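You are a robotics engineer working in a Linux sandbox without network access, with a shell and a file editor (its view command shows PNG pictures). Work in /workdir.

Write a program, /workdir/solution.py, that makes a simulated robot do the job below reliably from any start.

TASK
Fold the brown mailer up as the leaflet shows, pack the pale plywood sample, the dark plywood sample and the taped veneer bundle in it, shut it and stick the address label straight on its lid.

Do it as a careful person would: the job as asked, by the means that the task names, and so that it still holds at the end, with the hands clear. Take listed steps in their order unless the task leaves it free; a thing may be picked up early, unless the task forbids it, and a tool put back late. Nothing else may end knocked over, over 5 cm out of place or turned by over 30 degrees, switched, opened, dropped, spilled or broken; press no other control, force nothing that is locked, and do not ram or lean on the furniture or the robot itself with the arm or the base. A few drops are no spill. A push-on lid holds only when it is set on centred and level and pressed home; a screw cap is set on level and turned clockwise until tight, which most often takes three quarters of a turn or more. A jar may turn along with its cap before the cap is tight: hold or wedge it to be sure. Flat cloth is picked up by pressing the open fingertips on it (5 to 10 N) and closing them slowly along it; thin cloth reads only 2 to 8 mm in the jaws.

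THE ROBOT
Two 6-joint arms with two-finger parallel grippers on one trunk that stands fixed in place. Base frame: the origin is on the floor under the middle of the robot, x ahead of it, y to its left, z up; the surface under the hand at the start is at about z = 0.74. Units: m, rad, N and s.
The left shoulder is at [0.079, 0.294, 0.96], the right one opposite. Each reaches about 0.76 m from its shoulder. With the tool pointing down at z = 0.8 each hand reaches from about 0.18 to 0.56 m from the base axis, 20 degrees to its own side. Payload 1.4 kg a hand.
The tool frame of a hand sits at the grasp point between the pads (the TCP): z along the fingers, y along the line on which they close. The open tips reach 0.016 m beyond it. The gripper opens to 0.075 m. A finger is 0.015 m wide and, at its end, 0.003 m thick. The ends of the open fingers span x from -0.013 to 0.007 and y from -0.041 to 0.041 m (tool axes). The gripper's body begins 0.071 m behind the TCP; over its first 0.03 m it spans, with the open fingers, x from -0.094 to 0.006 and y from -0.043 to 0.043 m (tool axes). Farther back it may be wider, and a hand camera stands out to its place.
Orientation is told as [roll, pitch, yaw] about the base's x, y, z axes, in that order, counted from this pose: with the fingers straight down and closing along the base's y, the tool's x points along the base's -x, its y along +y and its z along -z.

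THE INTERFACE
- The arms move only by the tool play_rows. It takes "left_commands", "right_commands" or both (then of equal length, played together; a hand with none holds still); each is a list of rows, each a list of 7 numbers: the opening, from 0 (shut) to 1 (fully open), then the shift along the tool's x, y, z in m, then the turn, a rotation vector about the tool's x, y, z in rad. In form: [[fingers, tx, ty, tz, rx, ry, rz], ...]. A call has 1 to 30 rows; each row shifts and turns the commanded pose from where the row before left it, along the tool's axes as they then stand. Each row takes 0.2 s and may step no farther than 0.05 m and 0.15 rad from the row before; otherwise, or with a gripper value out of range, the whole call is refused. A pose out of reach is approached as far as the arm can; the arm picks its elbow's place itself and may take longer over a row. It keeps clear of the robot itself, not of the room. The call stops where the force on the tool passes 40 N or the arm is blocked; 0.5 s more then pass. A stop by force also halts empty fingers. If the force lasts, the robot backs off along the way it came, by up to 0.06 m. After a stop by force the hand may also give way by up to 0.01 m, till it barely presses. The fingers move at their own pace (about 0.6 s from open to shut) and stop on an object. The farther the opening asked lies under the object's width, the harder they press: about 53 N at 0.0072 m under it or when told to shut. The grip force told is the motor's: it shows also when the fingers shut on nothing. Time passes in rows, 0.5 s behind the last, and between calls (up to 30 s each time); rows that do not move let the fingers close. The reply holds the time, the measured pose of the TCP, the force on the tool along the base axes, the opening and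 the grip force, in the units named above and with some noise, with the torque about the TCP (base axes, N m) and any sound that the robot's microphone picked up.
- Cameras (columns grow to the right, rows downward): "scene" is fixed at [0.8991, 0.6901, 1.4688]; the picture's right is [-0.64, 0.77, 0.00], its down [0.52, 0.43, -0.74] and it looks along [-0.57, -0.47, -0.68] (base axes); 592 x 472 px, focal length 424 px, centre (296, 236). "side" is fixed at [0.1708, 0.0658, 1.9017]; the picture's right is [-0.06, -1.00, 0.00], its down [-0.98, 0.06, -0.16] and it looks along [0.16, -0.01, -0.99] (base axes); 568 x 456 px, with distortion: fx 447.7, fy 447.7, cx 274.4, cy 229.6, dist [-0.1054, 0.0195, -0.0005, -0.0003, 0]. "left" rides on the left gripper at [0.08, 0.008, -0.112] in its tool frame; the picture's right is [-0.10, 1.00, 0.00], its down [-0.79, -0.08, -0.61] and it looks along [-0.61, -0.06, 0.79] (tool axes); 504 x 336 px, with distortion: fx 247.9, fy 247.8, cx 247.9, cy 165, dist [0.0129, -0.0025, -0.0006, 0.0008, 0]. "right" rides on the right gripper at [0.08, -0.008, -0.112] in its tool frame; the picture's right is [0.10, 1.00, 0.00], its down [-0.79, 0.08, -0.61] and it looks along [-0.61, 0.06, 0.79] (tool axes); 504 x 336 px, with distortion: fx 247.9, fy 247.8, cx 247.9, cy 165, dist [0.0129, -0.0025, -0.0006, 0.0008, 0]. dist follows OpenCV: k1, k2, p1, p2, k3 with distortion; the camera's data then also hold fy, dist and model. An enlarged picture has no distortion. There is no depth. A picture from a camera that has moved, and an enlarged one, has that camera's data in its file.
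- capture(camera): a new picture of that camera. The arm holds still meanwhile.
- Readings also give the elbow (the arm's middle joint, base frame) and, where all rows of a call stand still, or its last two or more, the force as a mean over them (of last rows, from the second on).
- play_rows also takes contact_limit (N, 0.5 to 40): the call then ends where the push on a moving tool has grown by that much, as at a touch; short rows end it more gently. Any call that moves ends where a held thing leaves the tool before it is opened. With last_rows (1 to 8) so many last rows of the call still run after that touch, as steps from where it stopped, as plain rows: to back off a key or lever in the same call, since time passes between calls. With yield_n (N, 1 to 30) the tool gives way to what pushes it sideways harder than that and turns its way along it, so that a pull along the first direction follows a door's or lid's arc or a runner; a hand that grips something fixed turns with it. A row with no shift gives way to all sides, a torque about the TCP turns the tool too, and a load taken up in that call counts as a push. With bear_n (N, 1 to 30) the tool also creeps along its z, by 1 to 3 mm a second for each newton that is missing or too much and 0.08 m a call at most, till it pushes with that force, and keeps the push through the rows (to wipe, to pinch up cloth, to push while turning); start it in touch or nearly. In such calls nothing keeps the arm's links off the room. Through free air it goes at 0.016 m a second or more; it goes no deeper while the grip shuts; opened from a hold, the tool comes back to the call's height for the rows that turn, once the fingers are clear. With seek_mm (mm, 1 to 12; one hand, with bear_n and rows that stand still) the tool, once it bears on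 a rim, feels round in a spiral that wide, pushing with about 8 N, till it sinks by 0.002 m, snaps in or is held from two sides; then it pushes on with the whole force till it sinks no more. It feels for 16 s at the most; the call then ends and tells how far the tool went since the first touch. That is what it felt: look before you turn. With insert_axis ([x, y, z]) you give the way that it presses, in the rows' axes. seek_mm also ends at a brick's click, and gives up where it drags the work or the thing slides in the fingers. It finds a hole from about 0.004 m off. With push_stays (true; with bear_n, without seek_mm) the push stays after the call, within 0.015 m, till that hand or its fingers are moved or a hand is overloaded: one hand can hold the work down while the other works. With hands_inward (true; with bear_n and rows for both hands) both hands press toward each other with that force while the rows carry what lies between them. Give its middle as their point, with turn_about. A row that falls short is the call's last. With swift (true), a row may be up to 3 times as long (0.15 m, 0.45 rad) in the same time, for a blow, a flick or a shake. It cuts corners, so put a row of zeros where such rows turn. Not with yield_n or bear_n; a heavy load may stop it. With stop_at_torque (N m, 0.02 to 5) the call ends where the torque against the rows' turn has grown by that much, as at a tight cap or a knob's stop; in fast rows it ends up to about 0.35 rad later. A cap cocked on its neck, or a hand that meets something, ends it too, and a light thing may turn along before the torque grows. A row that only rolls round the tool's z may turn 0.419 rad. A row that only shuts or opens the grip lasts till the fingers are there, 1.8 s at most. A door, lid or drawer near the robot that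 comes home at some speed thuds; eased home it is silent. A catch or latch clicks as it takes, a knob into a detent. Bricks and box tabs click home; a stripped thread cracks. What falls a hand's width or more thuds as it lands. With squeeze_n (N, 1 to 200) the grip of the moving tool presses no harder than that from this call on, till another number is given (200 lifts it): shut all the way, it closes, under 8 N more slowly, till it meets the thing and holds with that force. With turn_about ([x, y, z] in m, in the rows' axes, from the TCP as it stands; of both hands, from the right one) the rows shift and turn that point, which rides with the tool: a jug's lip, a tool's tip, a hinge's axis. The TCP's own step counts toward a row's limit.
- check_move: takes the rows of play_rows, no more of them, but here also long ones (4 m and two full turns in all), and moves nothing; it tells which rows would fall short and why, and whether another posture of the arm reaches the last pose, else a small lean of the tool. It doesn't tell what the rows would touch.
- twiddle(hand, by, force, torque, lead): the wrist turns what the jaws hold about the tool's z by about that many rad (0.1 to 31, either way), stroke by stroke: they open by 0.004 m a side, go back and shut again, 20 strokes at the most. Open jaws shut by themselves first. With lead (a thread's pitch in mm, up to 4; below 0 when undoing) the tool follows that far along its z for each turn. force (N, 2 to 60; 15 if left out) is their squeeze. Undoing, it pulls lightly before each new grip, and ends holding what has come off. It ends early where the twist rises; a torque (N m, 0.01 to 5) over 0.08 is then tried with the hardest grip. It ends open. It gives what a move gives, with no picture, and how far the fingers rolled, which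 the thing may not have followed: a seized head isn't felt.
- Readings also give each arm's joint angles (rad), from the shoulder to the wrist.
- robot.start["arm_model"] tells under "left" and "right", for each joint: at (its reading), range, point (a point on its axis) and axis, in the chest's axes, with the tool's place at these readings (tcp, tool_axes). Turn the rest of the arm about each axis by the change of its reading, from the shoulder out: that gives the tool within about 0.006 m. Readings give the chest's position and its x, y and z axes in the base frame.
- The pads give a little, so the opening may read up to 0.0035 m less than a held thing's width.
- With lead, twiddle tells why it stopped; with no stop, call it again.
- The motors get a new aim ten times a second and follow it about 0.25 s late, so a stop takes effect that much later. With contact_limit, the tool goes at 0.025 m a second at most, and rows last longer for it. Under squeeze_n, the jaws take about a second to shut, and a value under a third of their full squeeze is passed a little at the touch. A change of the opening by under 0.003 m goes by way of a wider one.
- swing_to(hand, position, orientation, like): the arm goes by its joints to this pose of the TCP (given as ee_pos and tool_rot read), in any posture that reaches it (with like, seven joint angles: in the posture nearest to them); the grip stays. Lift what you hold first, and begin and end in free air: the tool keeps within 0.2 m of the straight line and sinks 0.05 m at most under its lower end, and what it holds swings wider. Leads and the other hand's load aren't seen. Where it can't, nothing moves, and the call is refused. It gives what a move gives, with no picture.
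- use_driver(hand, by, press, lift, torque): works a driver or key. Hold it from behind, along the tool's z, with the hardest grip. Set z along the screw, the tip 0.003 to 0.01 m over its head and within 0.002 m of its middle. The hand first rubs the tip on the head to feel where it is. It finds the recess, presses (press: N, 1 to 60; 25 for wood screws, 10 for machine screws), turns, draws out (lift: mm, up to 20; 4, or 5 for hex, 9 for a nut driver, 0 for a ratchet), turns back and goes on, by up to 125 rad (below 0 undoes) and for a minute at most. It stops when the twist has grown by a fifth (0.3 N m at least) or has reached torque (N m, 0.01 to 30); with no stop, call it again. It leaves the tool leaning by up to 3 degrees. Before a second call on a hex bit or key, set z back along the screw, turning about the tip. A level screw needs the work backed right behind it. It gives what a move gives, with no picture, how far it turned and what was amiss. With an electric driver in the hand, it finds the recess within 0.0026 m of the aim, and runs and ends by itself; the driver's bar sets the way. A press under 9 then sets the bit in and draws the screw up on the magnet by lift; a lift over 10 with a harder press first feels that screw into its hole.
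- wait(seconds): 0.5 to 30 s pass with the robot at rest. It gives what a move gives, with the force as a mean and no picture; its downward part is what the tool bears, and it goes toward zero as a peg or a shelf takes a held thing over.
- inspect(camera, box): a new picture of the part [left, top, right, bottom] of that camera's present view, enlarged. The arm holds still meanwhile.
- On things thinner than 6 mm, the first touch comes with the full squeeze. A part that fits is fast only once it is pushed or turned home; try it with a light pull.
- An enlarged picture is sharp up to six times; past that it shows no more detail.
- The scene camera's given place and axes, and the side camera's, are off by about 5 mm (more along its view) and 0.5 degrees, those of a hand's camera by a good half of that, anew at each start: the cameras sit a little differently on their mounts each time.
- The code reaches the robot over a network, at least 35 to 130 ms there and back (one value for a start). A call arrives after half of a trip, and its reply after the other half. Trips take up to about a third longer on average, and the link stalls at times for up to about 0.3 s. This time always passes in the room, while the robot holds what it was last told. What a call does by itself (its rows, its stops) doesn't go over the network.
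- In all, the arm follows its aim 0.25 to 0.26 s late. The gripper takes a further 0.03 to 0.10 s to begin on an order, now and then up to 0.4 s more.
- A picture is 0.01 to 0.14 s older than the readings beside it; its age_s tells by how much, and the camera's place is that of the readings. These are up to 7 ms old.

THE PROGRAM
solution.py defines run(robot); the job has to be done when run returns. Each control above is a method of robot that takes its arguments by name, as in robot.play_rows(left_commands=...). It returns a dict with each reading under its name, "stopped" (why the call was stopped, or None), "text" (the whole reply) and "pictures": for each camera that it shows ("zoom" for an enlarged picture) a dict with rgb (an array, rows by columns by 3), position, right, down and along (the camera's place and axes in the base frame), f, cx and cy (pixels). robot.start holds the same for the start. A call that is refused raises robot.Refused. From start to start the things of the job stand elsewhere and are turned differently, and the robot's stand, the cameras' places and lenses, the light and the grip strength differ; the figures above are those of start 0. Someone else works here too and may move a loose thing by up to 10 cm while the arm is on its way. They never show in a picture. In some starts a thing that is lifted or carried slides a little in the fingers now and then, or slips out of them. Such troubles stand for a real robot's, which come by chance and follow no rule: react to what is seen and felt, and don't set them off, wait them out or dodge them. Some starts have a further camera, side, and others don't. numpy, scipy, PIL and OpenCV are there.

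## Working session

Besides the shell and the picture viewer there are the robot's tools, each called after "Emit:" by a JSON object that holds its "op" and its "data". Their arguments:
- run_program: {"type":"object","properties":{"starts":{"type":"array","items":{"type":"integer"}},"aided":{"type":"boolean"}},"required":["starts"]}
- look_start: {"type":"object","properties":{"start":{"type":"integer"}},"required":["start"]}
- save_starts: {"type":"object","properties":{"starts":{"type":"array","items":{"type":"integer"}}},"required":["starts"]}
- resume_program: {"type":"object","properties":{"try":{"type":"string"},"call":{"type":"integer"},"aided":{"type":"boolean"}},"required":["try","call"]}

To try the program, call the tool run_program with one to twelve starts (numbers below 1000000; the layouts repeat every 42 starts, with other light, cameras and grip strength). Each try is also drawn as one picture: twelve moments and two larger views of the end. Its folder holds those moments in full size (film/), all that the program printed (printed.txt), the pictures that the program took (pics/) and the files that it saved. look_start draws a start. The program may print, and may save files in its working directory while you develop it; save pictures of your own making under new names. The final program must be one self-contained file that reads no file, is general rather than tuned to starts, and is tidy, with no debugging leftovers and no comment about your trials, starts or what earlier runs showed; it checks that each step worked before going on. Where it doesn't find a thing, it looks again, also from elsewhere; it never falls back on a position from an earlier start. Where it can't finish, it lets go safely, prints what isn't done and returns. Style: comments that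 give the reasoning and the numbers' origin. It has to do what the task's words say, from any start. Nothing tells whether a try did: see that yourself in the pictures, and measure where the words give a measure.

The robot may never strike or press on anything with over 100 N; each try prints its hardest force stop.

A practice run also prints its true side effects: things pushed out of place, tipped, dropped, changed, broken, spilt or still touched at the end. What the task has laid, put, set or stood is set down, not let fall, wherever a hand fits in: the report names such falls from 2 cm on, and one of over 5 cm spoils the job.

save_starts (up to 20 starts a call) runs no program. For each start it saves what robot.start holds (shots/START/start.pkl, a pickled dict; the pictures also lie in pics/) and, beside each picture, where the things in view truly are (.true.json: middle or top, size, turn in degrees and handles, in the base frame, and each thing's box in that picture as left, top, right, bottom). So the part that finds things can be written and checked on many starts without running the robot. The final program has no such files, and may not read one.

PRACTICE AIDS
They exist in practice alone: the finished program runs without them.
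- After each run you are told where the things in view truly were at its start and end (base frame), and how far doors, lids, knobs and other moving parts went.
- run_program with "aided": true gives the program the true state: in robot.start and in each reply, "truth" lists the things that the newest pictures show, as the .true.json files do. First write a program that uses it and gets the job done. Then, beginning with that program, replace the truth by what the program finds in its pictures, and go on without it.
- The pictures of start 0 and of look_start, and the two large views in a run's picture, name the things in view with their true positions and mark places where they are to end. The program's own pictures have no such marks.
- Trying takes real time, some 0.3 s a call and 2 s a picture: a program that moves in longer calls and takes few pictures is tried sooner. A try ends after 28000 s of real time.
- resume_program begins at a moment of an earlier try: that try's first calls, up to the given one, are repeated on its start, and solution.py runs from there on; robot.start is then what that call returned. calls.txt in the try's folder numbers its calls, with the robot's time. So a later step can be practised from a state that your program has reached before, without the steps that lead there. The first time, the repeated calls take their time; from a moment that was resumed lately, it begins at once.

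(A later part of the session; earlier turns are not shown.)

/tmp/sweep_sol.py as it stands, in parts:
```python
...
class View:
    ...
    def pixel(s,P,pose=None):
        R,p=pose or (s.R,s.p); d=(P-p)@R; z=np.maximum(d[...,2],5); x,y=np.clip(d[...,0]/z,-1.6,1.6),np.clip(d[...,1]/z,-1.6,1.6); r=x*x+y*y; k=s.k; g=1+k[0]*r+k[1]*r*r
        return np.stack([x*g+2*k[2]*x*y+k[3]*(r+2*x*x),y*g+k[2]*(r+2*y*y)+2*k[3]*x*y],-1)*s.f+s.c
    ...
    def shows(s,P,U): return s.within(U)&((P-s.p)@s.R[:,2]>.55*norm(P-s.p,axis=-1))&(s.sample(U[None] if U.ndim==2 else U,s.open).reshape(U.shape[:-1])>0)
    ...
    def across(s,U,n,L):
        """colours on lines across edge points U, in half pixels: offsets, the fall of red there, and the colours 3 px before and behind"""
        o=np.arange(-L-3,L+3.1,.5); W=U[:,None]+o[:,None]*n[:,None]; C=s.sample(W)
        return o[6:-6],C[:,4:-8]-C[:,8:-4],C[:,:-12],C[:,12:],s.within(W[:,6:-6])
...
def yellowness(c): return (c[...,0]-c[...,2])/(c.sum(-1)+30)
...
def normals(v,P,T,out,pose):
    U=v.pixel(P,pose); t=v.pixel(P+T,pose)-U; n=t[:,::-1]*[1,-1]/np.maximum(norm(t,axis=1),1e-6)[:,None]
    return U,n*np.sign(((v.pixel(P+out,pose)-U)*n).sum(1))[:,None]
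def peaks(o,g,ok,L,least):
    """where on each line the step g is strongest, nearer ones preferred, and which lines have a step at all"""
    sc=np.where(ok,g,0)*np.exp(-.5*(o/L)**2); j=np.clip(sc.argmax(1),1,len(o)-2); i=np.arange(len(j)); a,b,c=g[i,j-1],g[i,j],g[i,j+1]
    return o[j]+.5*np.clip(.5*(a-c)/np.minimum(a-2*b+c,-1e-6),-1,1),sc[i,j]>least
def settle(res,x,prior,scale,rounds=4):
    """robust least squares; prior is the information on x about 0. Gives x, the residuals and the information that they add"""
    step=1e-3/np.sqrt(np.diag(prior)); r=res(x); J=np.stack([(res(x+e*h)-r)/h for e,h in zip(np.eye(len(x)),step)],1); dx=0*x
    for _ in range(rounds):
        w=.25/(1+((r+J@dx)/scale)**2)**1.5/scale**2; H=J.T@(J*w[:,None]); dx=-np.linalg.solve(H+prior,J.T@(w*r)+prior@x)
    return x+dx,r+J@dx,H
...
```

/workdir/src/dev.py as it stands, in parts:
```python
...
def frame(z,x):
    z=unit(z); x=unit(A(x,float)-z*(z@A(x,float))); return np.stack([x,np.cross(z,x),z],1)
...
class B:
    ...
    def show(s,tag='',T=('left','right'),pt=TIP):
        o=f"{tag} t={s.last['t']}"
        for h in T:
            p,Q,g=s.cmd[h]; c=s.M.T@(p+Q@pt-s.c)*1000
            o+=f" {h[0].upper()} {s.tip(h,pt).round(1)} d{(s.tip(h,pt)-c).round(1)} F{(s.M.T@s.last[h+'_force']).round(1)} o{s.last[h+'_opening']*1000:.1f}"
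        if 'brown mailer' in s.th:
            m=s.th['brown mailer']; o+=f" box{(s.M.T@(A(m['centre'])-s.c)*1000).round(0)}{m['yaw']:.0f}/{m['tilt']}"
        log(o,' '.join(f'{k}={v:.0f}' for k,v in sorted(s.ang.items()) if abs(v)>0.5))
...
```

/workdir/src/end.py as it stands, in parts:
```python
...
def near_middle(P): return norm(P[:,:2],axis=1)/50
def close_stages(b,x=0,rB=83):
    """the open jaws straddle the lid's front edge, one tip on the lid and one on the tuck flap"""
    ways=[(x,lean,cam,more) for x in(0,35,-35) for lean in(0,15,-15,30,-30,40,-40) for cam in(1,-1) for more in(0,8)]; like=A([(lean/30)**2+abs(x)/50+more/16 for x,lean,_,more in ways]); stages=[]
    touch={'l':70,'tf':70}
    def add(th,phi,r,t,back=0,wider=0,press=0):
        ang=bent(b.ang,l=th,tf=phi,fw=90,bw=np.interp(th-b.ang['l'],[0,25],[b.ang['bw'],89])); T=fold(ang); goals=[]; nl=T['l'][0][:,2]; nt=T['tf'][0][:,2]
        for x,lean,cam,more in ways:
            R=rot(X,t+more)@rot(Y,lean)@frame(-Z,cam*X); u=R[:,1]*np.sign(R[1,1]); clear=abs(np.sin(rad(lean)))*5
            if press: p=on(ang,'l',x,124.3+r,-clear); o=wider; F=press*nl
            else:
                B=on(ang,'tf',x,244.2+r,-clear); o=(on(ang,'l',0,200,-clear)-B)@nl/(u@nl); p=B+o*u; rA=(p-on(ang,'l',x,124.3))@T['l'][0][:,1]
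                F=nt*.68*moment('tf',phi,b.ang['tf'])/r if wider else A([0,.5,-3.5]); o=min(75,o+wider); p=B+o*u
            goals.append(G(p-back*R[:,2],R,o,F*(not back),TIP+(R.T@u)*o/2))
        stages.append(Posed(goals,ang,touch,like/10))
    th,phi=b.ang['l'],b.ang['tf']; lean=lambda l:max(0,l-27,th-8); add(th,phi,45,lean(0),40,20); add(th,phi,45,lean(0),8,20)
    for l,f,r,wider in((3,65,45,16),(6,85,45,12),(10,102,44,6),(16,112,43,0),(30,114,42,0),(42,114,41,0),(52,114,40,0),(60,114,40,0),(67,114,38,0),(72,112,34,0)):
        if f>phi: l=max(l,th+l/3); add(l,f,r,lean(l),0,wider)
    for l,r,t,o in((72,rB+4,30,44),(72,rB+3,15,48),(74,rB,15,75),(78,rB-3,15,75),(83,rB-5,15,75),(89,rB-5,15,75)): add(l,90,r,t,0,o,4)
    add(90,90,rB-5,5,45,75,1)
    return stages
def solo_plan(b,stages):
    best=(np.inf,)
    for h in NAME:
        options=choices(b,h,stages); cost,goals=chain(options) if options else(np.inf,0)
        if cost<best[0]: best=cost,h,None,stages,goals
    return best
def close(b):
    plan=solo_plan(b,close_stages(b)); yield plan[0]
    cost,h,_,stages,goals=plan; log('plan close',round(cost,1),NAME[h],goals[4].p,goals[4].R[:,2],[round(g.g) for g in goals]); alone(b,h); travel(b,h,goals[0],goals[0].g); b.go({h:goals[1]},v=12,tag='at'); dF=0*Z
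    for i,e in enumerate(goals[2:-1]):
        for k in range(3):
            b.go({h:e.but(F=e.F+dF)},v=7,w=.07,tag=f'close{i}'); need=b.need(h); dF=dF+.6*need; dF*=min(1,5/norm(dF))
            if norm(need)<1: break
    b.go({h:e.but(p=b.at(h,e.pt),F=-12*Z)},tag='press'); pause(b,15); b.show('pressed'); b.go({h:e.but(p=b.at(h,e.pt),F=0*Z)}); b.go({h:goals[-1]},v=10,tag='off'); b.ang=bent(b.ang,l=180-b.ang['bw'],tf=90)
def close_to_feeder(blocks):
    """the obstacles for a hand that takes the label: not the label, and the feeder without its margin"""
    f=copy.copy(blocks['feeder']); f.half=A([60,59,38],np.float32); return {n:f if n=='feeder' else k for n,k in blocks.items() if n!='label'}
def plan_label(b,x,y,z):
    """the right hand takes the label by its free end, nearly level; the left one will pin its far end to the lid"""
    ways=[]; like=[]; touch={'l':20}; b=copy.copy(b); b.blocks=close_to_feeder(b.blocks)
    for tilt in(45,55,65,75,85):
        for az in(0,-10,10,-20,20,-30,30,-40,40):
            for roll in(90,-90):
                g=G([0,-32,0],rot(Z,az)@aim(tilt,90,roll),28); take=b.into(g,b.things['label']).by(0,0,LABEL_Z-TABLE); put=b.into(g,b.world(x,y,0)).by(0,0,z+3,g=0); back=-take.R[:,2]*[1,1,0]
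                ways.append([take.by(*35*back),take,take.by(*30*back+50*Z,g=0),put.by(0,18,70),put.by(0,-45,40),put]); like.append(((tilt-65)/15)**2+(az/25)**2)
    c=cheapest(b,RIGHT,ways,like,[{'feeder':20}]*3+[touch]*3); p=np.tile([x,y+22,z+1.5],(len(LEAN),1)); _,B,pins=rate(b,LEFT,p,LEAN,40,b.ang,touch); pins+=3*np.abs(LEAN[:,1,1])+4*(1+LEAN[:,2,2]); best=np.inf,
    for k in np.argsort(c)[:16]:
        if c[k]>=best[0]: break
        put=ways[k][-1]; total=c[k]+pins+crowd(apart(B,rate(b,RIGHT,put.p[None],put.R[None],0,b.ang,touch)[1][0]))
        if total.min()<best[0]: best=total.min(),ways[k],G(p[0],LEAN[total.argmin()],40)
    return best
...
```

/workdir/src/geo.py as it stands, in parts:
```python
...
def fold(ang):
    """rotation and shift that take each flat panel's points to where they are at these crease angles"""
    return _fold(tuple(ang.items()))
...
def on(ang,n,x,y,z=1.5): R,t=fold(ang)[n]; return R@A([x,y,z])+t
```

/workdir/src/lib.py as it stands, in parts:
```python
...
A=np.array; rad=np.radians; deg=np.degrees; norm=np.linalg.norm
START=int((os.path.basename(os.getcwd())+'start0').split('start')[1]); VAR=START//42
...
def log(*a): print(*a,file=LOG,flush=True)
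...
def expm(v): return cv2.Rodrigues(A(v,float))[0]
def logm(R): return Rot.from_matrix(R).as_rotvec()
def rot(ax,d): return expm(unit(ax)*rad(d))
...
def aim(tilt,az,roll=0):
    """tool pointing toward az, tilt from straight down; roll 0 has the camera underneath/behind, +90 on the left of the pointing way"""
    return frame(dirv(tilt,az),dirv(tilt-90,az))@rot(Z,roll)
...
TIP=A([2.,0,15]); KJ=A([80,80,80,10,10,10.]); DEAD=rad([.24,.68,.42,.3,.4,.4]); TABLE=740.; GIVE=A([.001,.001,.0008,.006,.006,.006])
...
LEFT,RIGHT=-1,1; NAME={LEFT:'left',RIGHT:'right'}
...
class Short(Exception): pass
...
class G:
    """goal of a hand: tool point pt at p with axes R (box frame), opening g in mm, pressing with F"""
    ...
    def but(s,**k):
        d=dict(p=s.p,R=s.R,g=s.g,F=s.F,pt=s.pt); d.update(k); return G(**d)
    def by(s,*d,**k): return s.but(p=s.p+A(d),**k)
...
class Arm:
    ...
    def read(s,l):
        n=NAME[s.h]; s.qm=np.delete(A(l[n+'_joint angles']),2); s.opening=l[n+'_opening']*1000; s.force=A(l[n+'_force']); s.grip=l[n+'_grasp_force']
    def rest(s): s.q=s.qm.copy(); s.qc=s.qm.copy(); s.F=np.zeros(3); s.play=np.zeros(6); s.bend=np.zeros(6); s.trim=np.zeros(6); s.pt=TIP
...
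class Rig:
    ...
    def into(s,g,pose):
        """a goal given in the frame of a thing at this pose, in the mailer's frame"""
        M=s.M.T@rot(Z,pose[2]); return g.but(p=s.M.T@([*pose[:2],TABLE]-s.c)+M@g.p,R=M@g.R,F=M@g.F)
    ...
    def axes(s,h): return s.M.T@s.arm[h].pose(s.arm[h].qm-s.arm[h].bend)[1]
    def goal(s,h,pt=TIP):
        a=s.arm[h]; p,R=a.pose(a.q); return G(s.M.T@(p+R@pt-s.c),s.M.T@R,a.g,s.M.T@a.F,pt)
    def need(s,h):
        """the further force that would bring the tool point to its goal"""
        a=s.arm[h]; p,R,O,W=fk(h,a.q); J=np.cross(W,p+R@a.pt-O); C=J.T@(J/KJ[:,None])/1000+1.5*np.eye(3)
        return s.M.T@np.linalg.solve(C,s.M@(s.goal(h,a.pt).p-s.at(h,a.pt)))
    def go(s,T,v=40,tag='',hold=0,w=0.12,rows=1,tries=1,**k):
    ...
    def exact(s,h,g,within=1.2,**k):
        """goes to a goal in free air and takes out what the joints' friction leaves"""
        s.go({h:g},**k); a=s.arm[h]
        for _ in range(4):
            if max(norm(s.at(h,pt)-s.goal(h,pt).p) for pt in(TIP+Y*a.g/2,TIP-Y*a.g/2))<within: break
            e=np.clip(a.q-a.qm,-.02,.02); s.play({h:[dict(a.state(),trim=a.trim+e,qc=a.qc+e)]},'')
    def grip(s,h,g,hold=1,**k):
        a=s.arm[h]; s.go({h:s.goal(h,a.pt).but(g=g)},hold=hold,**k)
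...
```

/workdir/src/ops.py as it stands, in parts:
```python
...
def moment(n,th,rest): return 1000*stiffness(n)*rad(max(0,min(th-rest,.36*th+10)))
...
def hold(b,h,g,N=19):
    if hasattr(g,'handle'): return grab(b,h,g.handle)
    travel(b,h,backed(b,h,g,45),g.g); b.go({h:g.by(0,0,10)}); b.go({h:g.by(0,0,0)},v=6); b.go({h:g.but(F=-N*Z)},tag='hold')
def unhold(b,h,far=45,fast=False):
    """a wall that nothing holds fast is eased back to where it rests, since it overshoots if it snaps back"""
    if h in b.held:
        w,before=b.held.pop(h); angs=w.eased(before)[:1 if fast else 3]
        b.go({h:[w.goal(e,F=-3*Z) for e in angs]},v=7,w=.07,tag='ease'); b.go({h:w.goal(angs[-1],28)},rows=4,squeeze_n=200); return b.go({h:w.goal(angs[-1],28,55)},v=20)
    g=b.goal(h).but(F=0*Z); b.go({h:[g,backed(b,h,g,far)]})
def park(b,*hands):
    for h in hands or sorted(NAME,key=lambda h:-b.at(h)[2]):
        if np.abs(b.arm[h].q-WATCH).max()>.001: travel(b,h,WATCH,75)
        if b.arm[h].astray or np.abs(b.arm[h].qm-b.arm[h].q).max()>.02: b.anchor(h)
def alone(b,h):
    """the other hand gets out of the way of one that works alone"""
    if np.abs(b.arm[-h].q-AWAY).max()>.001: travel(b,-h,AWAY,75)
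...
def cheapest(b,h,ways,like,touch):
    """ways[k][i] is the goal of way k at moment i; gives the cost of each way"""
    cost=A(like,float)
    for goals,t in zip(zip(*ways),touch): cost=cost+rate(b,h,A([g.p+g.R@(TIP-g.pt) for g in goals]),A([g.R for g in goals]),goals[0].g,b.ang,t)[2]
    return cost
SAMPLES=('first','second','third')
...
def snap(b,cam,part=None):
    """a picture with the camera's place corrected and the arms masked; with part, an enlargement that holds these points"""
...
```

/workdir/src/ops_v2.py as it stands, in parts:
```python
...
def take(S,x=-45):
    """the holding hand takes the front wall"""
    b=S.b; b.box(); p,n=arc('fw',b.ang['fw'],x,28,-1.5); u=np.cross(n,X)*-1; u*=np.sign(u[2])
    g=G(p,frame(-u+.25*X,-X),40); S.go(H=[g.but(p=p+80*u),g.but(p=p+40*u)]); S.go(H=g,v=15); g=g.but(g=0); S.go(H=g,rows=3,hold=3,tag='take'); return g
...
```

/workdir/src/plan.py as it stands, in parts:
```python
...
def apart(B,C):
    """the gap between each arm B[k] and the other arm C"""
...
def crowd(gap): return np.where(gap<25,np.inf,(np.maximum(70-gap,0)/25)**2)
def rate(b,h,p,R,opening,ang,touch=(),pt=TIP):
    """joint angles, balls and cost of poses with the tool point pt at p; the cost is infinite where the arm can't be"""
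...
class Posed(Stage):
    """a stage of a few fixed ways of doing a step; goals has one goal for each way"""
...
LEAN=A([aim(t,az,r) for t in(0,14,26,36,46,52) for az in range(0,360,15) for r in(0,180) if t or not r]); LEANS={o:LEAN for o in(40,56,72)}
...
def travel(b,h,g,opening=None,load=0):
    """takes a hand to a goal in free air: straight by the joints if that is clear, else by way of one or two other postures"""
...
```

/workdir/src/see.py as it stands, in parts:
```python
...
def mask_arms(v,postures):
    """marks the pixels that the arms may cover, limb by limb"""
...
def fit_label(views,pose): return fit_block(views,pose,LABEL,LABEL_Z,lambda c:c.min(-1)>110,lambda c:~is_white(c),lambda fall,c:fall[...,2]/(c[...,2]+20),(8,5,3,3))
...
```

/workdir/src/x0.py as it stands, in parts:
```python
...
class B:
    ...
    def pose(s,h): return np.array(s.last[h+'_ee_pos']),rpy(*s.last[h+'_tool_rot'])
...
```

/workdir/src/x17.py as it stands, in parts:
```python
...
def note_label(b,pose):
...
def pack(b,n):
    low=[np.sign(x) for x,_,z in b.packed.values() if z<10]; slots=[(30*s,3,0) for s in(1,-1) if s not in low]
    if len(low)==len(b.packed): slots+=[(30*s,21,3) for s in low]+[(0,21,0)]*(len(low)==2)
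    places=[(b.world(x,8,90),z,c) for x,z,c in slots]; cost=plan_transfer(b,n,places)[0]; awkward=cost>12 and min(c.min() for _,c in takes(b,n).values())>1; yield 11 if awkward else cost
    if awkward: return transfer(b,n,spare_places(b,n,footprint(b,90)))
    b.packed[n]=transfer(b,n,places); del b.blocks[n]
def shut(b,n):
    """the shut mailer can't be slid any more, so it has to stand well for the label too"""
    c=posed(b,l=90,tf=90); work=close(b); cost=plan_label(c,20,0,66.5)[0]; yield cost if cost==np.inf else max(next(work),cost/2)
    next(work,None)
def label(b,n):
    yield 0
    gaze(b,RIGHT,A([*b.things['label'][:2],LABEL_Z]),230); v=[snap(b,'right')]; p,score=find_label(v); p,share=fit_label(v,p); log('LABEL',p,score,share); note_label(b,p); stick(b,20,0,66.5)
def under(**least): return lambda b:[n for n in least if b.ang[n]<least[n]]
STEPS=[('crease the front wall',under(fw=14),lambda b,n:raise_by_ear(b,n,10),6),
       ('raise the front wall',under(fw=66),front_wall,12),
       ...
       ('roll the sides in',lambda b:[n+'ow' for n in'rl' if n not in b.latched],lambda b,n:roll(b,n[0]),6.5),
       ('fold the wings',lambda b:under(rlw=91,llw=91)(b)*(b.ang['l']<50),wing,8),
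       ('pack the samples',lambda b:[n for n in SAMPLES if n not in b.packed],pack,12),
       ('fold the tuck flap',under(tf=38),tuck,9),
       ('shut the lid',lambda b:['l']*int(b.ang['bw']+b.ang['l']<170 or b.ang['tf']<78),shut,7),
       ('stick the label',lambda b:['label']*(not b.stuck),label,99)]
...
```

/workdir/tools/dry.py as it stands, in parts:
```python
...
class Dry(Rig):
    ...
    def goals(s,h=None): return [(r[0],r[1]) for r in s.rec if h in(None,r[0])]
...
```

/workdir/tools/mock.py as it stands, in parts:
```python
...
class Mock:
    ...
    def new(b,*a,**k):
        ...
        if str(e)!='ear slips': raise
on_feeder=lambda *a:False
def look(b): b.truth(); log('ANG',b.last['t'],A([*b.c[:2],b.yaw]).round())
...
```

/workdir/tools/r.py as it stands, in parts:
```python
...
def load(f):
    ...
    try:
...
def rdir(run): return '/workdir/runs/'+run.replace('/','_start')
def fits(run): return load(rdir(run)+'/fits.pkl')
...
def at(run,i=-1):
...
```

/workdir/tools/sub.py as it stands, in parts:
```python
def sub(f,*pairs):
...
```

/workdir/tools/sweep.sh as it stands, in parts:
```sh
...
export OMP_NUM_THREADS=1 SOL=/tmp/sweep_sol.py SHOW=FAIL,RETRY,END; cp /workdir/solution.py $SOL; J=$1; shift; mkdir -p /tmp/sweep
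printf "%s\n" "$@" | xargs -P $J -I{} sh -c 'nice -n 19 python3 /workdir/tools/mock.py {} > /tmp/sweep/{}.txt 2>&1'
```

```bash
cd /workdir; cp src/end.py src/end_v4.py; cp src/x17.py src/x18.py; cat >> src/see.py <<'E'
def sheet(g,x,P):
    """where the points P of a label lie that hangs from the place g.p, the rear of its middle line; g.R are its axes there.
    x: its shift along these, its turn about them, and by how much it bends down over its length"""
    v=P[:,1]+HELD; bend=rad(x[6])/90*v; L=np.c_[P[:,0],v*np.sinc(bend/np.pi),-v*bend/2]
    return (L@expm(rad(x[3:6])).T+x[:3])@g.R.T+g.p
HELD=32
def fit_sheet(views,g):
    """fits the hanging label to the pictures. Gives its x and the share of its outline that was found"""
    P,T=np.split(A([[s*33,v,0,0,1,0] for s in(1,-1) for v in range(-38,43,5)]+[[u,s*45,0,1,0,0] for s in(1,-1) for u in range(-29,30,5)],float),2,1); best=0,np.zeros(7)
    for first in([0,0,0,-8,0,0,0],[0,0,0,-8,0,12,0],[0,0,0,-8,0,-12,0],[0,0,0,-24,0,0,0],[0,0,0,8,0,0,0]):
        x=A(first,float)
        for L in(20,14,9,6,4,3,3):
            found=[]; tried=0
            for v in views:
                Q=sheet(g,x,P); U,n=normals(v,Q,sheet(g,x,P+T)-Q,sheet(g,x,1.02*P)-Q,None); l=max(2,round(L*v.f[0]/norm(g.p-v.p)/1.5)); o,fall,c,e,ok=v.across(U,n,l); shown=v.shows(Q,U)
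                off,good=peaks(o,fall[...,2]/(c[...,2]+20),ok&is_paper(c)&~is_paper(e),l,.06); good&=shown; found.append((v,P[good],(U+off[:,None]*n)[good],n[good],l/L)); tried+=shown.sum()
            x,r,_=settle(lambda x:np.concatenate([((v.pixel(sheet(g,x,P))-E)*n).sum(1)/k for v,P,E,n,k in found]),x,np.diag(1/A([6,6,3,14,8,12,15.])**2),max(.7,L/4))
        best=max(best,((np.abs(r)<1.5).sum()/max(tried,40),x),key=lambda e:e[0])
    return best[::-1]
def is_paper(c): return (c.min(-1)>110)&(np.abs(yellowness(c))<.05)
E
cat > /tmp/t.py <<'E'
exec(open('/workdir/tools/r.py').read())
import json
from PIL import Image
rows=[]
for s in (252,253,256,257,259,262,260):
    d=rdir(f'068/{s}'); r=load(d+'/rec.pkl'); i=[k for k,e in enumerate(r) if e[0]=='peel'][0]+1; e=r[i]; t=e[2]['t']
    n=[int(l.split()[0]) for l in open(d+'/calls.txt') if len(l.split())>3 and l.split()[3]=='inspect' and t-.1<float(l.split()[1])<t+1]
    F=[l for l in fits(f'068/{s}') if l['t']<t][-1]; b=at(f'068/{s}',0)
    for h in NAME: a=Arm(h,e[2]); a.__dict__.update(e[1][h]); b.arm[h]=a
    V=[]
    for k,dv in zip(n,F['views']):
        pic=json.load(open(f'{d}/pics/{k}_zoom.json')); pic['rgb']=A(Image.open(f'{d}/pics/{k}_zoom.png').convert('RGB')); v=View(pic); v0=View({**dv['pic'],'rgb':pic['rgb']})
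        v.R=dv['R']@v0.R.T@v.R; v.p=v.p+dv['p']-v0.p; mask_arms(v,{h:(a.qm+a.cal[:6],a.opening,a.cal[25:28]) for h,a in b.arm.items()}); V.append(v)
    a=b.arm[RIGHT]; p,R=a.pose(a.qm); yaw=[float(l.split(']')[0].split()[-1]) for l in open(d+'/log.txt') if l.startswith('LABEL')][0]
    n_=R[:,1]*np.sign(R[2,1]); Q=rot(np.cross(Z,n_),deg(np.arccos(n_[2])))@rot(Z,yaw); g=G(p+R@TIP,Q)
    t0=time.time(); x,share=fit_sheet(V,g); C=sheet(g,x,A([[0,0,0],[-33,45,0],[33,45,0.]])); u=C[2]-C[1]; l=e[1]['th']['address label']
    print(s,x,round(share,2),C[0],round(deg(np.arctan2(u[1],u[0])),1),l['centre'],l['yaw'],l['tilt'],'feeder',yaw,round(time.time()-t0,1))
    ims=[]
    for v in V:
        im=np.clip(v.rgb,0,255).astype(np.uint8)[...,::-1].copy(); im[v.open==0]//=2
        P=A([[s_*33,w,0] for s_ in(1,-1) for w in range(-45,46,5)]+[[u,s_*45,0] for s_ in(1,-1) for u in range(-33,34,5)],float)
        for U in v.pixel(sheet(g,x,P)): cv2.circle(im,tuple(np.round(U*8).astype(int)),10,(0,0,255),-1,cv2.LINE_AA,3)
        c=v.pixel(C[0]); ims.append(cv2.resize(cv2.getRectSubPix(im,(300,300),tuple(map(float,c))),(220,220),interpolation=cv2.INTER_AREA))
    rows.append(np.vstack((ims+[0*ims[0]])[:2]))
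cv2.imwrite('view/s.png',np.hstack(rows))
E
OMP_NUM_THREADS=1 python3 /tmp/t.py
```

```text
Traceback (most recent call last):
  File "/tmp/t.py", line 12, in <module>
    pic=json.load(open(f'{d}/pics/{k}_zoom.json')); pic['rgb']=A(Image.open(f'{d}/pics/{k}_zoom.png').convert('RGB')); v=View(pic); v0=View({**dv['pic'],'rgb':pic['rgb']})
                  ~~~~^^^^^^^^^^^^^^^^^^^^^^^^^^^
FileNotFoundError: [Errno 2] No such file or directory: '/workdir/runs/068_start252/pics/729_zoom.json'
```

View /workdir/view/s.png

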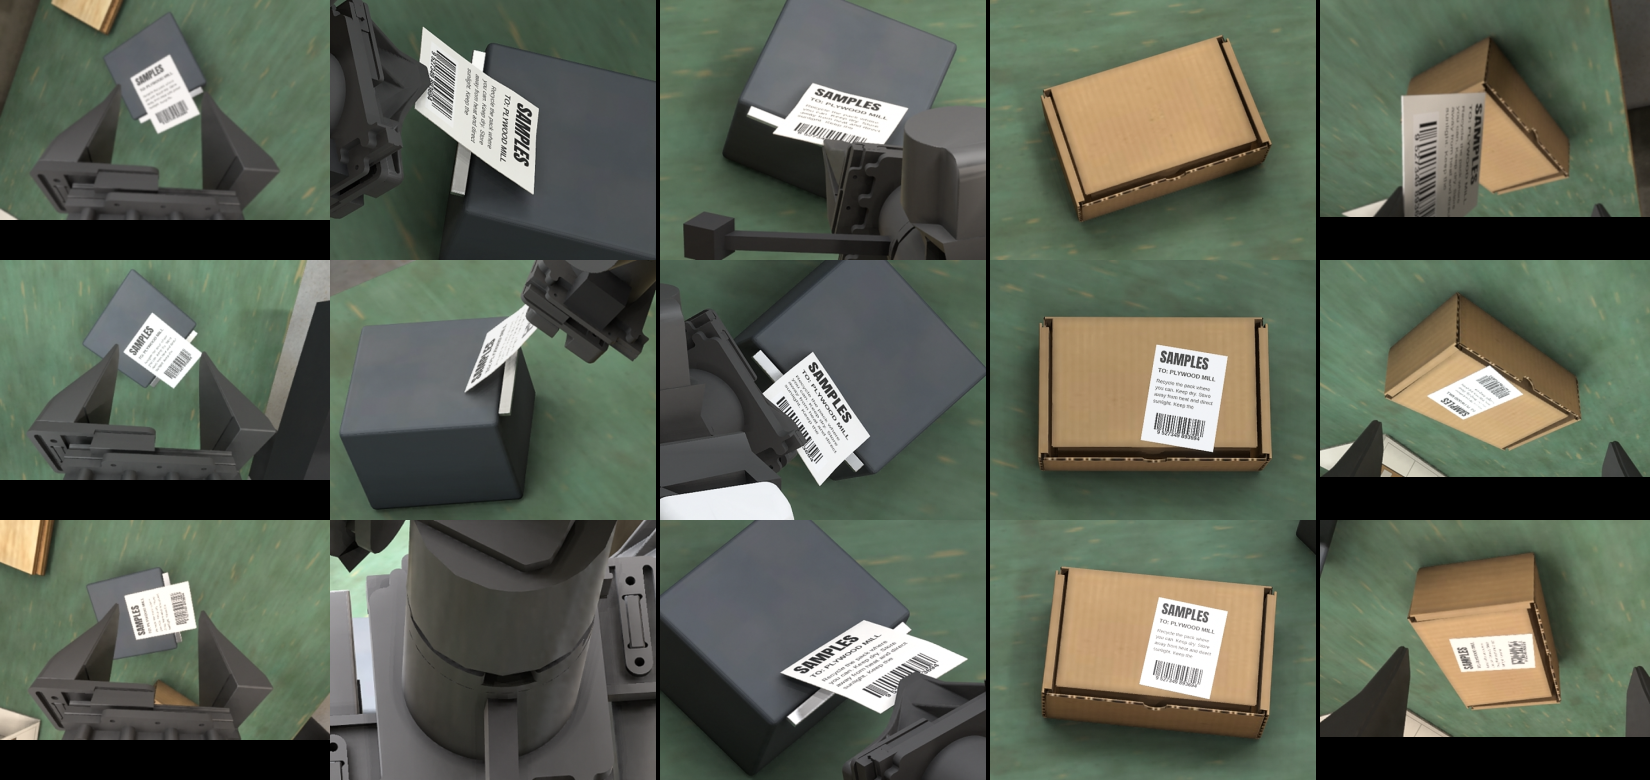

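```bash
cd /workdir; ls runs/068_start252/pics | grep png | tail -16 | tr '\n' ' '; head -c 600 runs/068_start252/pics/786_zoom.json; grep -n -E "inspect|capture" runs/068_start252/calls.txt | tail -12
```

```text
724_zoom.png 741_zoom.png 742_zoom.png 743_zoom.png 744_zoom.png 775_zoom.png 776_zoom.png 777_zoom.png 778_zoom.png 780_right.png 786_zoom.png 787_zoom.png 815_zoom.png 816_zoom.png 817_zoom.png 818_zoom.png {"position": [0.6758, 0.6855, 1.6282], "right": [-0.7777, 0.6287, 0.0], "down": [0.5065, 0.6266, -0.5923], "along": [-0.3723, -0.4606, -0.8057], "f": 3111.8, "cx": 1308.0, "cy": 976.0, "age_s": 0.019}688:688 1223.2 s inspect
718:718 1280.8 s inspect
719:719 1280.8 s inspect
720:720 1280.9 s inspect
721:721 1281.0 s inspect
723:723 1284.0 s capture
729:729 1293.8 s inspect
730:730 1293.8 s inspect
757:757 1353.9 s inspect
758:758 1354.0 s inspect
759:759 1354.1 s inspect
760:760 1354.1 s inspect
```

```bash
cd /workdir; python3 - <<'E'
s=open('/tmp/t.py').read()
s=s.replace("""n=[int(l.split()[0]) for l in open(d+'/calls.txt') if len(l.split())>3 and l.split()[3]=='inspect' and t-.1<float(l.split()[1])<t+1]""",
"""C=[l.split() for l in open(d+'/calls.txt') if len(l.split())>3 and l.split()[3] in('inspect','capture')]; N=sorted(f for f in os.listdir(d+'/pics') if f.endswith('.png') and not f.startswith('000')); n=[N[len(N)-len(C)+k][:3] for k,c in enumerate(C) if t-.1<float(c[1])<t+1]""")
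open('/tmp/t.py','w').write(s)
E
OMP_NUM_THREADS=1 python3 /tmp/t.py
```

```text
252 [  4.9   4.4  -3.2  -0.4  -1.8  -9.  -10.8] 0.79 [ 355.9 -328.6  838.6] -130.6 [0.359, -0.331, 0.845] -132.0 41 feeder -122.4 0.1
253 [-5.8 -2.  -2.3 -0.3 -0.7  2.  11. ] 0.67 [ 554.1 -257.   850.3] -49.1 [0.553, -0.258, 0.85] -50.0 31 feeder -53.0 0.1
256 [-0.8  1.8  0.5 -4.2 -0.9 -5.7  2.8] 0.88 [ 495.  -269.9  844.6] -62.2 [0.489, -0.265, 0.845] -63.0 40 feeder -56.4 0.1
257 [-2.   0.1 -1.5 -0.9  0.7  0.5 -1.1] 0.97 [ 621.7 -170.3  846.3] -94.3 [0.616, -0.173, 0.846] -94.0 37 feeder -97.6 0.1
259 [ 0.1 -2.3 -1.3 -4.8 -0.3 -2.7 -4.8] 0.89 [ 448.8 -405.7  846.2] -69.6 [0.446, -0.395, 0.847] -70.0 39 feeder -64.3 0.1
262 [-0.6 -0.9 -0.9 -6.4 -0.2  1.8  3.4] 0.77 [ 450.4 -277.7  849.9] -57.8 [0.451, -0.271, 0.85] -58.0 32 feeder -61.3 0.1
260 [-0.6 -1.7  1.2 -2.6  0.9 -0.  -5.7] 0.65 [ 645.1 -269.3  849. ] -119.9 [0.65, -0.283, 0.844] -121.0 34 feeder -122.7 0.1
```

View /workdir/view/s.png

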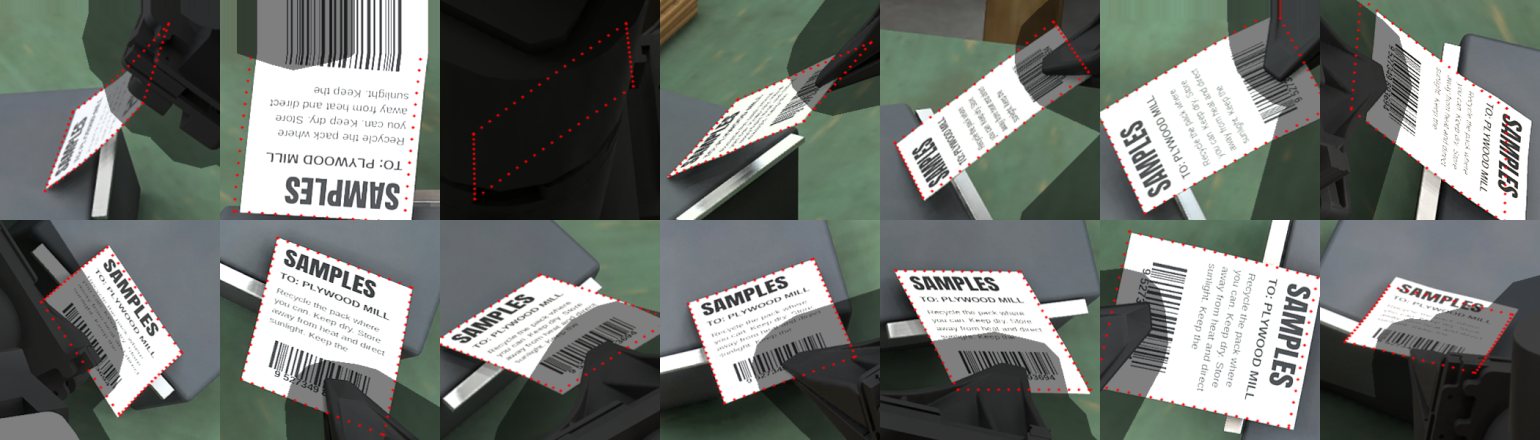

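```bash
cd /workdir; for s in 265 252 257; do echo "== $s"; sed -n '/^STEP shut/,/^ANG/p' runs/068_start$s/log.txt | head -42 | grep -v "^  " | cut -c1-130; done
```

```text
== 265
STEP shut the lid 1375.5
cost l 4.8
plan close 3.3 right [ 35.   65.9 174.1] [-0.5  0.  -0.9] [55, 55, 59, 60, 54, 47, 49, 48, 47, 47, 45, 41, 44, 48, 75, 75, 75, 75,
at 1383.8 R[41 108 225] d[2 1 -1] F[-1 1 1] o55 box[4 2 1]0/0 
close0 1385.3 R[42 93 203] d[7 -3 -5] F[-1 2 2] o59 l=8 tf=65
close1 1386.7 R[41 78 185] d[6 -4 -6] F[-2 4 4] o60 l=14 tf=85
close2 1388.6 R[42 73 174] d[7 7 0] F[0 1 4] o55 tf=106
close2 1389.4 R[40 71 173] d[5 5 -1] F[1 1 4] o55 
close3 1390.6 R[36 54 163] d[1 7 3] F[0 3 4] o47 box[3 2 1]0/0 tf=112
close4 1393.1 R[29 23 144] d[-6 -2 4] F[1 -1 2] o47 box[3 2 1]-1/0 l=34 tf=106
close5 1394.8 R[29 5 132] d[-6 -4 0] F[-1 0 3] o48 box[3 1 1]-1/0 l=47
close6 1396.9 R[31 -10 118] d[-4 -8 -4] F[1 0 1] o46 box[2 3 1]0/0 bw=86 l=61 tf=97
close6 1398.4 R[34 -9 118] d[-1 -7 -4] F[-2 1 0] o48 box[3 5 1]0/0 tf=91
close7 1399.4 R[34 -13 108] d[0 -4 -5] F[0 -1 3] o47 box[3 9 1]1/0 l=69 tf=89
close8 1401.0 R[36 -16 101] d[1 0 -3] F[-1 -2 3] o45 box[4 15 1]2/0 l=74 tf=85
close9 1402.0 R[36 -23 95] d[1 1 -3] F[0 0 2] o41 box[3 17 1]3/0 l=78 tf=80
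close10 1403.9 R[35 -25 91] d[1 -4 -4] F[0 0 1] o44 l=81 tf=62
close11 1405.3 R[35 -21 94] d[1 -4 -3] F[1 -1 1] o48 
close12 1406.3 R[35 -12 93] d[-1 2 1] F[-1 2 2] o75 box[3 18 1]3/0 
close13 1407.1 R[36 -13 87] d[1 2 0] F[1 0 2] o75 
close14 1408.1 R[36 -14 80] d[1 1 1] F[-1 1 2] o75 l=86 tf=59
close15 1409.1 R[35 -13 76] d[0 2 5] F[1 -1 5] o75 l=88 tf=49
close15 1409.9 R[35 -12 76] d[0 3 5] F[2 0 6] o75 
close15 1410.7 R[35 -13 75] d[0 2 4] F[5 -1 7] o75 tf=46
press 1411.7 R[34 -15 75] d[1 0 0] F[-2 0 8] o75 tf=42
pressed 1427.3 L[-309 -147 299] d[-2 0 -1] F[0 -1 0] o75 R[34 -15 75] d[1 0 0] F[-2 0 8] o75 tf=40
off 1430.1 R[54 -15 114] d[-3 3 5] F[0 -2 0] o74 box[4 16 1]3/0 l=67 tf=50
ANG 1435.9 q0.87 [ 433.   27. -101.] fw=87 bw=87 l=56 tf=50  err[-1.7  3.6  0. ] l-11
STEP shut the lid 1435.9
cost l inf
== 252
STEP shut the lid 1223.0
cost l 3.5
plan close 2.0 left [  0.   65.5 173.9] [ 0.5  0.  -0.9] [55, 55, 59, 60, 54, 47, 49, 48, 47, 47, 45, 41, 44, 48, 75, 75, 75, 75, 
at 1231.1 L[-6 109 225] d[-2 0 -2] F[-1 1 0] o55 
close0 1232.5 L[-4 91 203] d[-4 -5 -5] F[2 4 3] o59 l=8 tf=67
close1 1233.8 L[-4 77 185] d[-4 -5 -6] F[1 2 4] o60 l=14 tf=86
close2 1235.2 L[-4 72 171] d[-4 6 -3] F[0 2 5] o54 tf=108
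close2 1236.0 L[-4 72 172] d[-4 7 -2] F[1 2 5] o54 
close2 1236.8 L[-4 71 172] d[-4 5 -2] F[1 1 3] o54 
close3 1238.5 L[-1 50 164] d[-1 3 4] F[-2 1 2] o47 box[6 -3 1]0/0 l=16 tf=110
close4 1240.6 L[4 25 146] d[4 0 6] F[1 1 2] o48 box[6 -3 2]0/0 l=32 tf=108
close5 1241.7 L[3 1 129] d[3 -9 -2] F[1 1 3] o48 box[6 -3 1]0/0 l=52 tf=100
close5 1242.5 L[3 1 129] d[3 -8 -3] F[2 0 3] o48 
close5 1243.3 L[2 2 129] d[2 -7 -3] F[2 -1 3] o48 
close6 1245.0 L[2 -6 118] d[2 -3 -4] F[3 0 2] o47 box[6 -2 1]-1/0 l=61
close7 1246.2 L[0 -9 110] d[0 1 -3] F[0 0 4] o47 box[4 4 1]0/0 l=68
close8 1247.3 L[-1 -17 100] d[-1 0 -4] F[0 -1 3] o45 box[3 5 1]0/0 l=75 tf=98
close9 1248.5 L[-2 -24 95] d[-2 0 -4] F[0 -1 2] o44 box[3 6 1]-1/0 l=79 tf=94
close10 1250.3 L[-1 -21 92] d[-2 -2 -3] F[0 0 0] o44 
close11 1251.7 L[-3 -21 93] d[-3 -4 -4] F[-2 -2 1] o48 l=81
close12 1252.7 L[-4 -12 89] d[-4 2 -4] F[1 1 4] o75 
close13 1253.5 L[-5 -13 85] d[-5 2 -1] F[-1 1 3] o75 l=84 tf=92
close14 1254.4 L[-5 -13 78] d[-5 1 -1] F[-2 0 3] o75 l=90 tf=88
close15 1255.4 L[-4 -14 70] d[-3 1 -1] F[-1 0 3] o75 l=95 tf=84
press 1256.6 L[-4 -15 66] d[-1 0 -3] F[1 -2 13] o75 box[3 5 1]-1/0 l=97 tf=82
pressed 1272.2 L[-4 -15 66] d[-1 0 -3] F[1 -2 13] o75 R[348 -184 300] d[3 1 1] F[0 -1 -1] o75 
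off 1274.9 L[-24 -18 106] d[-1 1 -1] F[2 0 -1] o75 box[3 6 1]-1/0 
ANG 1280.7 q0.90 [432.  38. -73.] fw=88 bw=83 l=99 tf=119  err[-1.7  6.8  0.2] tf+39
== 257
STEP shut the lid 1141.0
cost l 3.8
plan close 1.9 left [  0.   66.5 174.2] [ 0.5  0.  -0.9] [56, 56, 59, 60, 54, 46, 49, 48, 47, 47, 45, 41, 44, 48, 75, 75, 75, 75, 
at 1148.9 L[-4 108 224] d[0 0 -1] F[-1 0 0] o56 box[0 -5 1]0/0 
close0 1150.3 L[-3 93 203] d[-3 -3 -4] F[0 1 2] o60 l=8 tf=64
close1 1151.7 L[-4 79 186] d[-4 -4 -6] F[-1 -1 3] o60 l=14 tf=84
close2 1153.1 L[-4 74 173] d[-4 7 -1] F[0 2 5] o54 tf=108
close2 1153.8 L[-4 74 173] d[-4 7 -1] F[0 2 5] o54 
close2 1154.6 L[-3 72 173] d[-3 6 -2] F[-1 1 3] o54 
close3 1155.8 L[0 48 163] d[0 1 3] F[-1 2 3] o47 l=20
close4 1158.1 L[3 20 142] d[3 -5 1] F[1 1 3] o48 l=41 tf=100
close5 1159.3 L[3 4 128] d[3 -5 -3] F[1 2 2] o48 l=54
close5 1160.0 L[3 4 128] d[3 -5 -3] F[0 1 1] o48 
close5 1160.8 L[2 5 128] d[2 -4 -3] F[2 1 2] o48 
close6 1162.0 L[1 -5 120] d[1 -3 -2] F[2 1 1] o48 l=62 tf=98
close7 1163.1 L[1 -11 109] d[0 -2 -4] F[-1 -1 3] o48 box[0 -2 1]-1/0 l=70 tf=95
close7 1163.8 L[0 -11 108] d[0 -2 -4] F[0 -2 2] o48 
close7 1164.6 L[0 -11 108] d[0 -2 -4] F[1 -1 2] o48 
close8 1165.6 L[-2 -13 104] d[-2 3 0] F[1 1 2] o45 box[0 3 1]-2/0 l=74
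close9 1166.6 L[-2 -19 100] d[-2 5 1] F[-1 0 2] o42 box[-2 3 1]-2/0 l=77
close9 1167.3 L[-2 -20 99] d[-2 4 1] F[0 1 2] o42 
close10 1169.3 L[-1 -23 94] d[-1 -4 -2] F[1 0 0] o44 box[-1 1 1]-2/0 l=82 tf=92
close11 1170.7 L[-1 -24 93] d[-1 -7 -4] F[-1 -1 2] o48 
close12 1171.7 L[-5 -16 89] d[-4 -2 -3] F[0 1 3] o75 box[-2 1 1]-2/0 l=84
close13 1172.5 L[-5 -17 81] d[-5 -2 -5] F[0 0 2] o75 l=89 tf=89
close14 1173.4 L[-5 -18 73] d[-5 -4 -6] F[-1 -1 3] o75 l=93 tf=85
close15 1174.4 L[-3 -17 68] d[-3 -2 -3] F[-1 -1 3] o75 box[-2 2 1]-2/0 l=96 tf=82
press 1175.6 L[-3 -16 66] d[0 1 -2] F[0 -1 14] o75 box[-2 1 1]-2/0 l=98 tf=80
pressed 1191.2 L[-3 -16 66] d[0 1 -2] F[0 -1 14] o75 R[398 -159 297] d[4 2 0] F[-1 -1 -1] o75 
off 1193.9 L[-23 -16 108] d[-1 3 0] F[0 0 -1] o75 box[-1 2 1]-2/0 
ANG 1199.7 q0.92 [422.  73. -76.] fw=88 bw=83 l=93 tf=101  err[4.  2.6 0.8] l-5 tf+21
```

```bash
cd /workdir; cat tools/sub.py; python3 - <<'E'
exec(open('tools/sub.py').read())
s=open('src/end.py').read(); s=s[:s.index('def plan_label')]+'''LABEL_AT=A([20,8,65.]); SLOPES=(5,15,25,35,45,52)
def plan_lay(b,holds,like=0):
    """holds: the tool's axes in those of the label, and the middle of the label's far edge from the finger tips. That edge touches the lid first, and the hand
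    comes down round it; the left hand will then pin the label. Gives the cost, the hold, the way down and the pin"""
    ways=[]; touch={'l':20}
    for R,(u,L,_) in holds:
        for slope in SLOPES: ways.append([G(LABEL_AT+[-u,LABEL[1]-L*np.cos(a),L*np.sin(a)+up],rot(X,-slope)@R) for a,up in[(rad(slope),35)]+[(a,0) for a in rad(np.linspace(slope,3.5,5))]])
    like=(np.zeros((len(holds),1))+A(like).reshape(-1,1)+((A(SLOPES)-25)/18)**2).ravel(); c=cheapest(b,RIGHT,[[w[0],w[-1],w[-1].by(0,-45,40)] for w in ways],like,[touch]*3)
    p=np.tile(LABEL_AT+[0,22,3],(len(LEAN),1)); _,B,pins=rate(b,LEFT,p,LEAN,40,b.ang,touch); pins+=3*np.abs(LEAN[:,1,1])+4*(1+LEAN[:,2,2]); best=np.inf,
    for k in np.argsort(c)[:16]:
        if c[k]>=best[0]: break
        put=ways[k][-1]; total=c[k]+pins+crowd(apart(B,rate(b,RIGHT,put.p[None],put.R[None],0,b.ang,touch)[1][0]))
        if total.min()<best[0]: best=total.min(),k//len(SLOPES),ways[k],G(p[0],LEAN[total.argmin()],40)
    return best
def plan_label(b):
    """the right hand takes the label by its free end. The jaws bend it straight across its length, and peel it off in that line, so nothing twists it"""
    b=copy.copy(b); b.blocks=close_to_feeder(b.blocks); L=HELD+LABEL[1]; ways=[]; like=[]; grips=[(az,rot(Z,az)@aim(90,90,roll)) for az in range(-50,51,10) for roll in(90,-90)]
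    for az,R in grips:
        for slope in SLOPES:
            g=G([0,-HELD,LABEL_Z-TABLE],rot(X,-slope)@R,28); a=rad(max(slope,25)); peel=L*A([0,1-np.cos(a),np.sin(a)])
            ways.append([b.into(e,b.things['label']) for e in(g.by(*-35*R[:,2]),g,g.by(*.4*peel,g=0),g.by(*peel+35*Z,g=0))]); like.append(((slope-25)/18)**2+(az/28)**2)
    c=cheapest(b,RIGHT,ways,like,[{'feeder':20}]*4).reshape(len(grips),-1); cost,*rest=plan_lay(b,[(R,L*Y) for _,R in grips],c.min(1))
    return(cost,ways[rest[0]*len(SLOPES)+c[rest[0]].argmin()],*rest[1:]) if rest else(cost,)
def smooth(b):
    """the parted finger tips press the label on, from its middle toward its ends"""
    Rs=[R for R in LEAN if R[2,2]<-.8 and abs(R[0,1])>.9]; rows=(0,-18,-38,18,38); stage=lambda d,up:Posed([G(LABEL_AT+[0,d,up],R,44) for R in Rs],b.ang,{'l':20},A([6*(1+R[2,2])+20*abs(R[2,1]) for R in Rs]))
    cost,h,*rest=*solo_plan(b,[stage(0,41.5),stage(-38,2.5),stage(38,2.5)]),None
    if not h: raise Short('no hand can press the label on')
    g=rest[2][0].by(0,0,-40); log('plan smooth',cost,NAME[h],g.R[:,2]); alone(b,h); travel(b,h,g.by(0,0,40),44)
    for d in rows: b.go({h:[g.by(0,d,10),g.by(0,d,1),g.by(0,d,0,F=-10*Z)]},v=10,hold=1,tag='dab'); b.go({h:[g.by(0,d,1),g.by(0,d,10)]})
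    b.go({h:g.by(0,0,45)})
BOTH_WAYS=np.r_[np.eye(3),-np.eye(3)]
def held_label(b,slope):
    """how the label hangs in the right hand, as plan_lay takes it; slope is how it should hang"""
    g=G(b.c+b.M@b.at(RIGHT),b.M@rot(X,-slope)); part=g.p+HELD*g.R[:,1]+80*BOTH_WAYS; views=[snap(b,c,part) for c in(*b.fixed,'left')]; x,share=fit_sheet(views,g); log('SHEET',x,round(share,2))
    if share<.35: raise Short('the label is not in the fingers')
    left,right=(sheet(g,x,A([[-33,45,0],[33,45,0.]]))-g.p)@b.M; far=(left+right)/2; Q=frame(np.cross(right-left,far),right-left)
    return Q.T@b.axes(RIGHT),far@Q
def stick(b):
    h=RIGHT; plan=plan_label(b); b.blocks=close_to_feeder(b.blocks)
    if len(plan)==1: raise Short('no hand can bring the label to the lid')
    cost,(pre,take,*peel),way,pin=plan; log('plan label',round(cost,1),take.R[:,2],way[0].R[:,2],pin.R[:,2])
    travel(b,h,pre,28); b.go({h:take},v=10,tag='at'); b.grip(h,0,hold=4,squeeze_n=20); b.show('held'); b.go({h:peel},v=6,tag='peel'); travel(b,h,way[0],load=40); park(b,-h)
    for _ in range(2):
        b.exact(h,way[0],1.5,v=15,tag='hover'); better=plan_lay(b,[held_label(b,deg(np.arccos(abs(way[0].R[2,1]))))])
        if len(better)==1: break
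        *_,new,pin=better; turn=deg(norm(logm(way[0].R.T@new[0].R))); way=new; log('plan lay',round(better[0],1),round(turn),way[-1].p); b.go({h:way[0].by(0,0,10)},v=15)
        if turn<6: break
    b.exact(h,way[0].by(0,0,-25),1.5,v=10); b.go({h:way[1:]},v=6,tag='arc'); put=way[-1]
    hold(b,-h,pin,10); b.grip(h,10,hold=3); b.go({h:[put.by(0,-24,1,g=10),put.by(0,-40,4,g=10)]},v=3,tag='off'); unhold(b,-h); park(b,-h); b.go({h:put.by(0,-45,40,g=40)},tag='off'); b.stuck=True; smooth(b)
'''
open('src/end.py','w').write(s)
sub('src/end.py',
("[b.ang['bw'],89]))","[b.ang['bw'],85]))"),
("B=on(ang,'tf',x,244.2+r,-clear); o=","B=on(ang,'tf',x,244.2+r,-clear); inward=-T['l'][0][:,1]; o="),
("; rA=(p-on(ang,'l',x,124.3))@T['l'][0][:,1]\n","\n"),
("if wider else A([0,.5,-3.5]); o=min(75,o+wider); p=B+o*u","if wider else bearing(th,nl,inward); o=min(75,o+wider); p=B+o*u+inward*3*(START%2)*(not wider)"),
("def close_stages(b,x=0,rB=83):","""def bearing(l,closing,inward):
    \"\"\"the force that shuts the lid, and as much toward its hinge as the table's friction takes: this keeps the fold between the jaws\"\"\"
    F=.72*moment('l',l,0)/95*closing; return F+inward*min(6,(.38*(2-F[2])-F[1])/max(inward[1]+.38*inward[2],.1))
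def close_stages(b,rB=83):"""),
("""    for i,e in enumerate(goals[2:-1]):
        for k in range(3):
            b.go({h:e.but(F=e.F+dF)},v=7,w=.07,tag=f'close{i}'); need=b.need(h); dF=dF+.6*need; dF*=min(1,5/norm(dF))
            if norm(need)<1: break
""","""    for i,(s,e) in enumerate(zip(stages[2:],goals[2:-1])):
        inward=-fold(s.ang)['l'][0][:,1]*(s.ang['tf']>110)
        for k in range(3):
            b.go({h:e.but(F=e.F+dF)},v=7,w=.07,tag=f'close{i}'); new=dF+.6*b.need(h); new+=inward*(np.clip(new@inward,0,1)-new@inward); change=norm(new-dF); dF=new*min(1,5/(norm(new)+1e-6))
            if change<.35: break
"""))
sub('src/x18.py',
("""       ('fold the wings',lambda b:under(rlw=91,llw=91)(b)*(b.ang['l']<50),wing,8),
       ('pack the samples',lambda b:[n for n in SAMPLES if n not in b.packed],pack,12),
""","""       ('pack the samples',lambda b:[n for n in SAMPLES if n not in b.packed],pack,12),
       ('fold the wings',lambda b:under(rlw=91,llw=91)(b)*(b.ang['l']<50),wing,8),
"""),
("yield 11 if awkward else cost\n    if awkward: return","yield 11 if awkward else min(cost,29)\n    if awkward or cost==np.inf: return"),
("cost=plan_label(c,20,0,66.5)[0]","cost=plan_label(c)[0]"),
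("p,share=fit_label(v,p); log('LABEL',p,score,share); note_label(b,p); stick(b,20,0,66.5)",
 "p,share=fit_label(v,p); log('LABEL',p,score,share)\n    if share<.4 or norm((p-b.things['label'])[:2])>150: raise Short('the label is not on its feeder')\n    note_label(b,p); stick(b)"))
sub('tools/mock.py',("on_feeder=lambda *a:False","fit_sheet=lambda *a:(A([2,1,0,-4,1,3,0.]),1); Rig.axes=lambda s,h:s.goal(h).R"))
E
grep -n "def scanned" -A12 src/fit.py | head -5
```

```text
def sub(f,*pairs):
    s=open(f).read()
    for a,b in pairs:
        assert s.count(a)==1,(f,a,s.count(a)); s=s.replace(a,b)
    open(f,'w').write(s)
84:def scanned(views,state,n):
85-    """the state with the best angle of crease n; an inner wall is searched together with its outer wall"""
86-    best=lambda states:max(states,key=lambda s:evidence(views,s)); get=lambda s,n:s[UNKNOWNS.index(n)]
87-    if n[1:]=='iw':
88-        side=lambda ow,a:changed(state,**{n[0]+'ow':ow,n[0]+'wt':min(.6*a,85),n:a-min(.6*a,85)})
```

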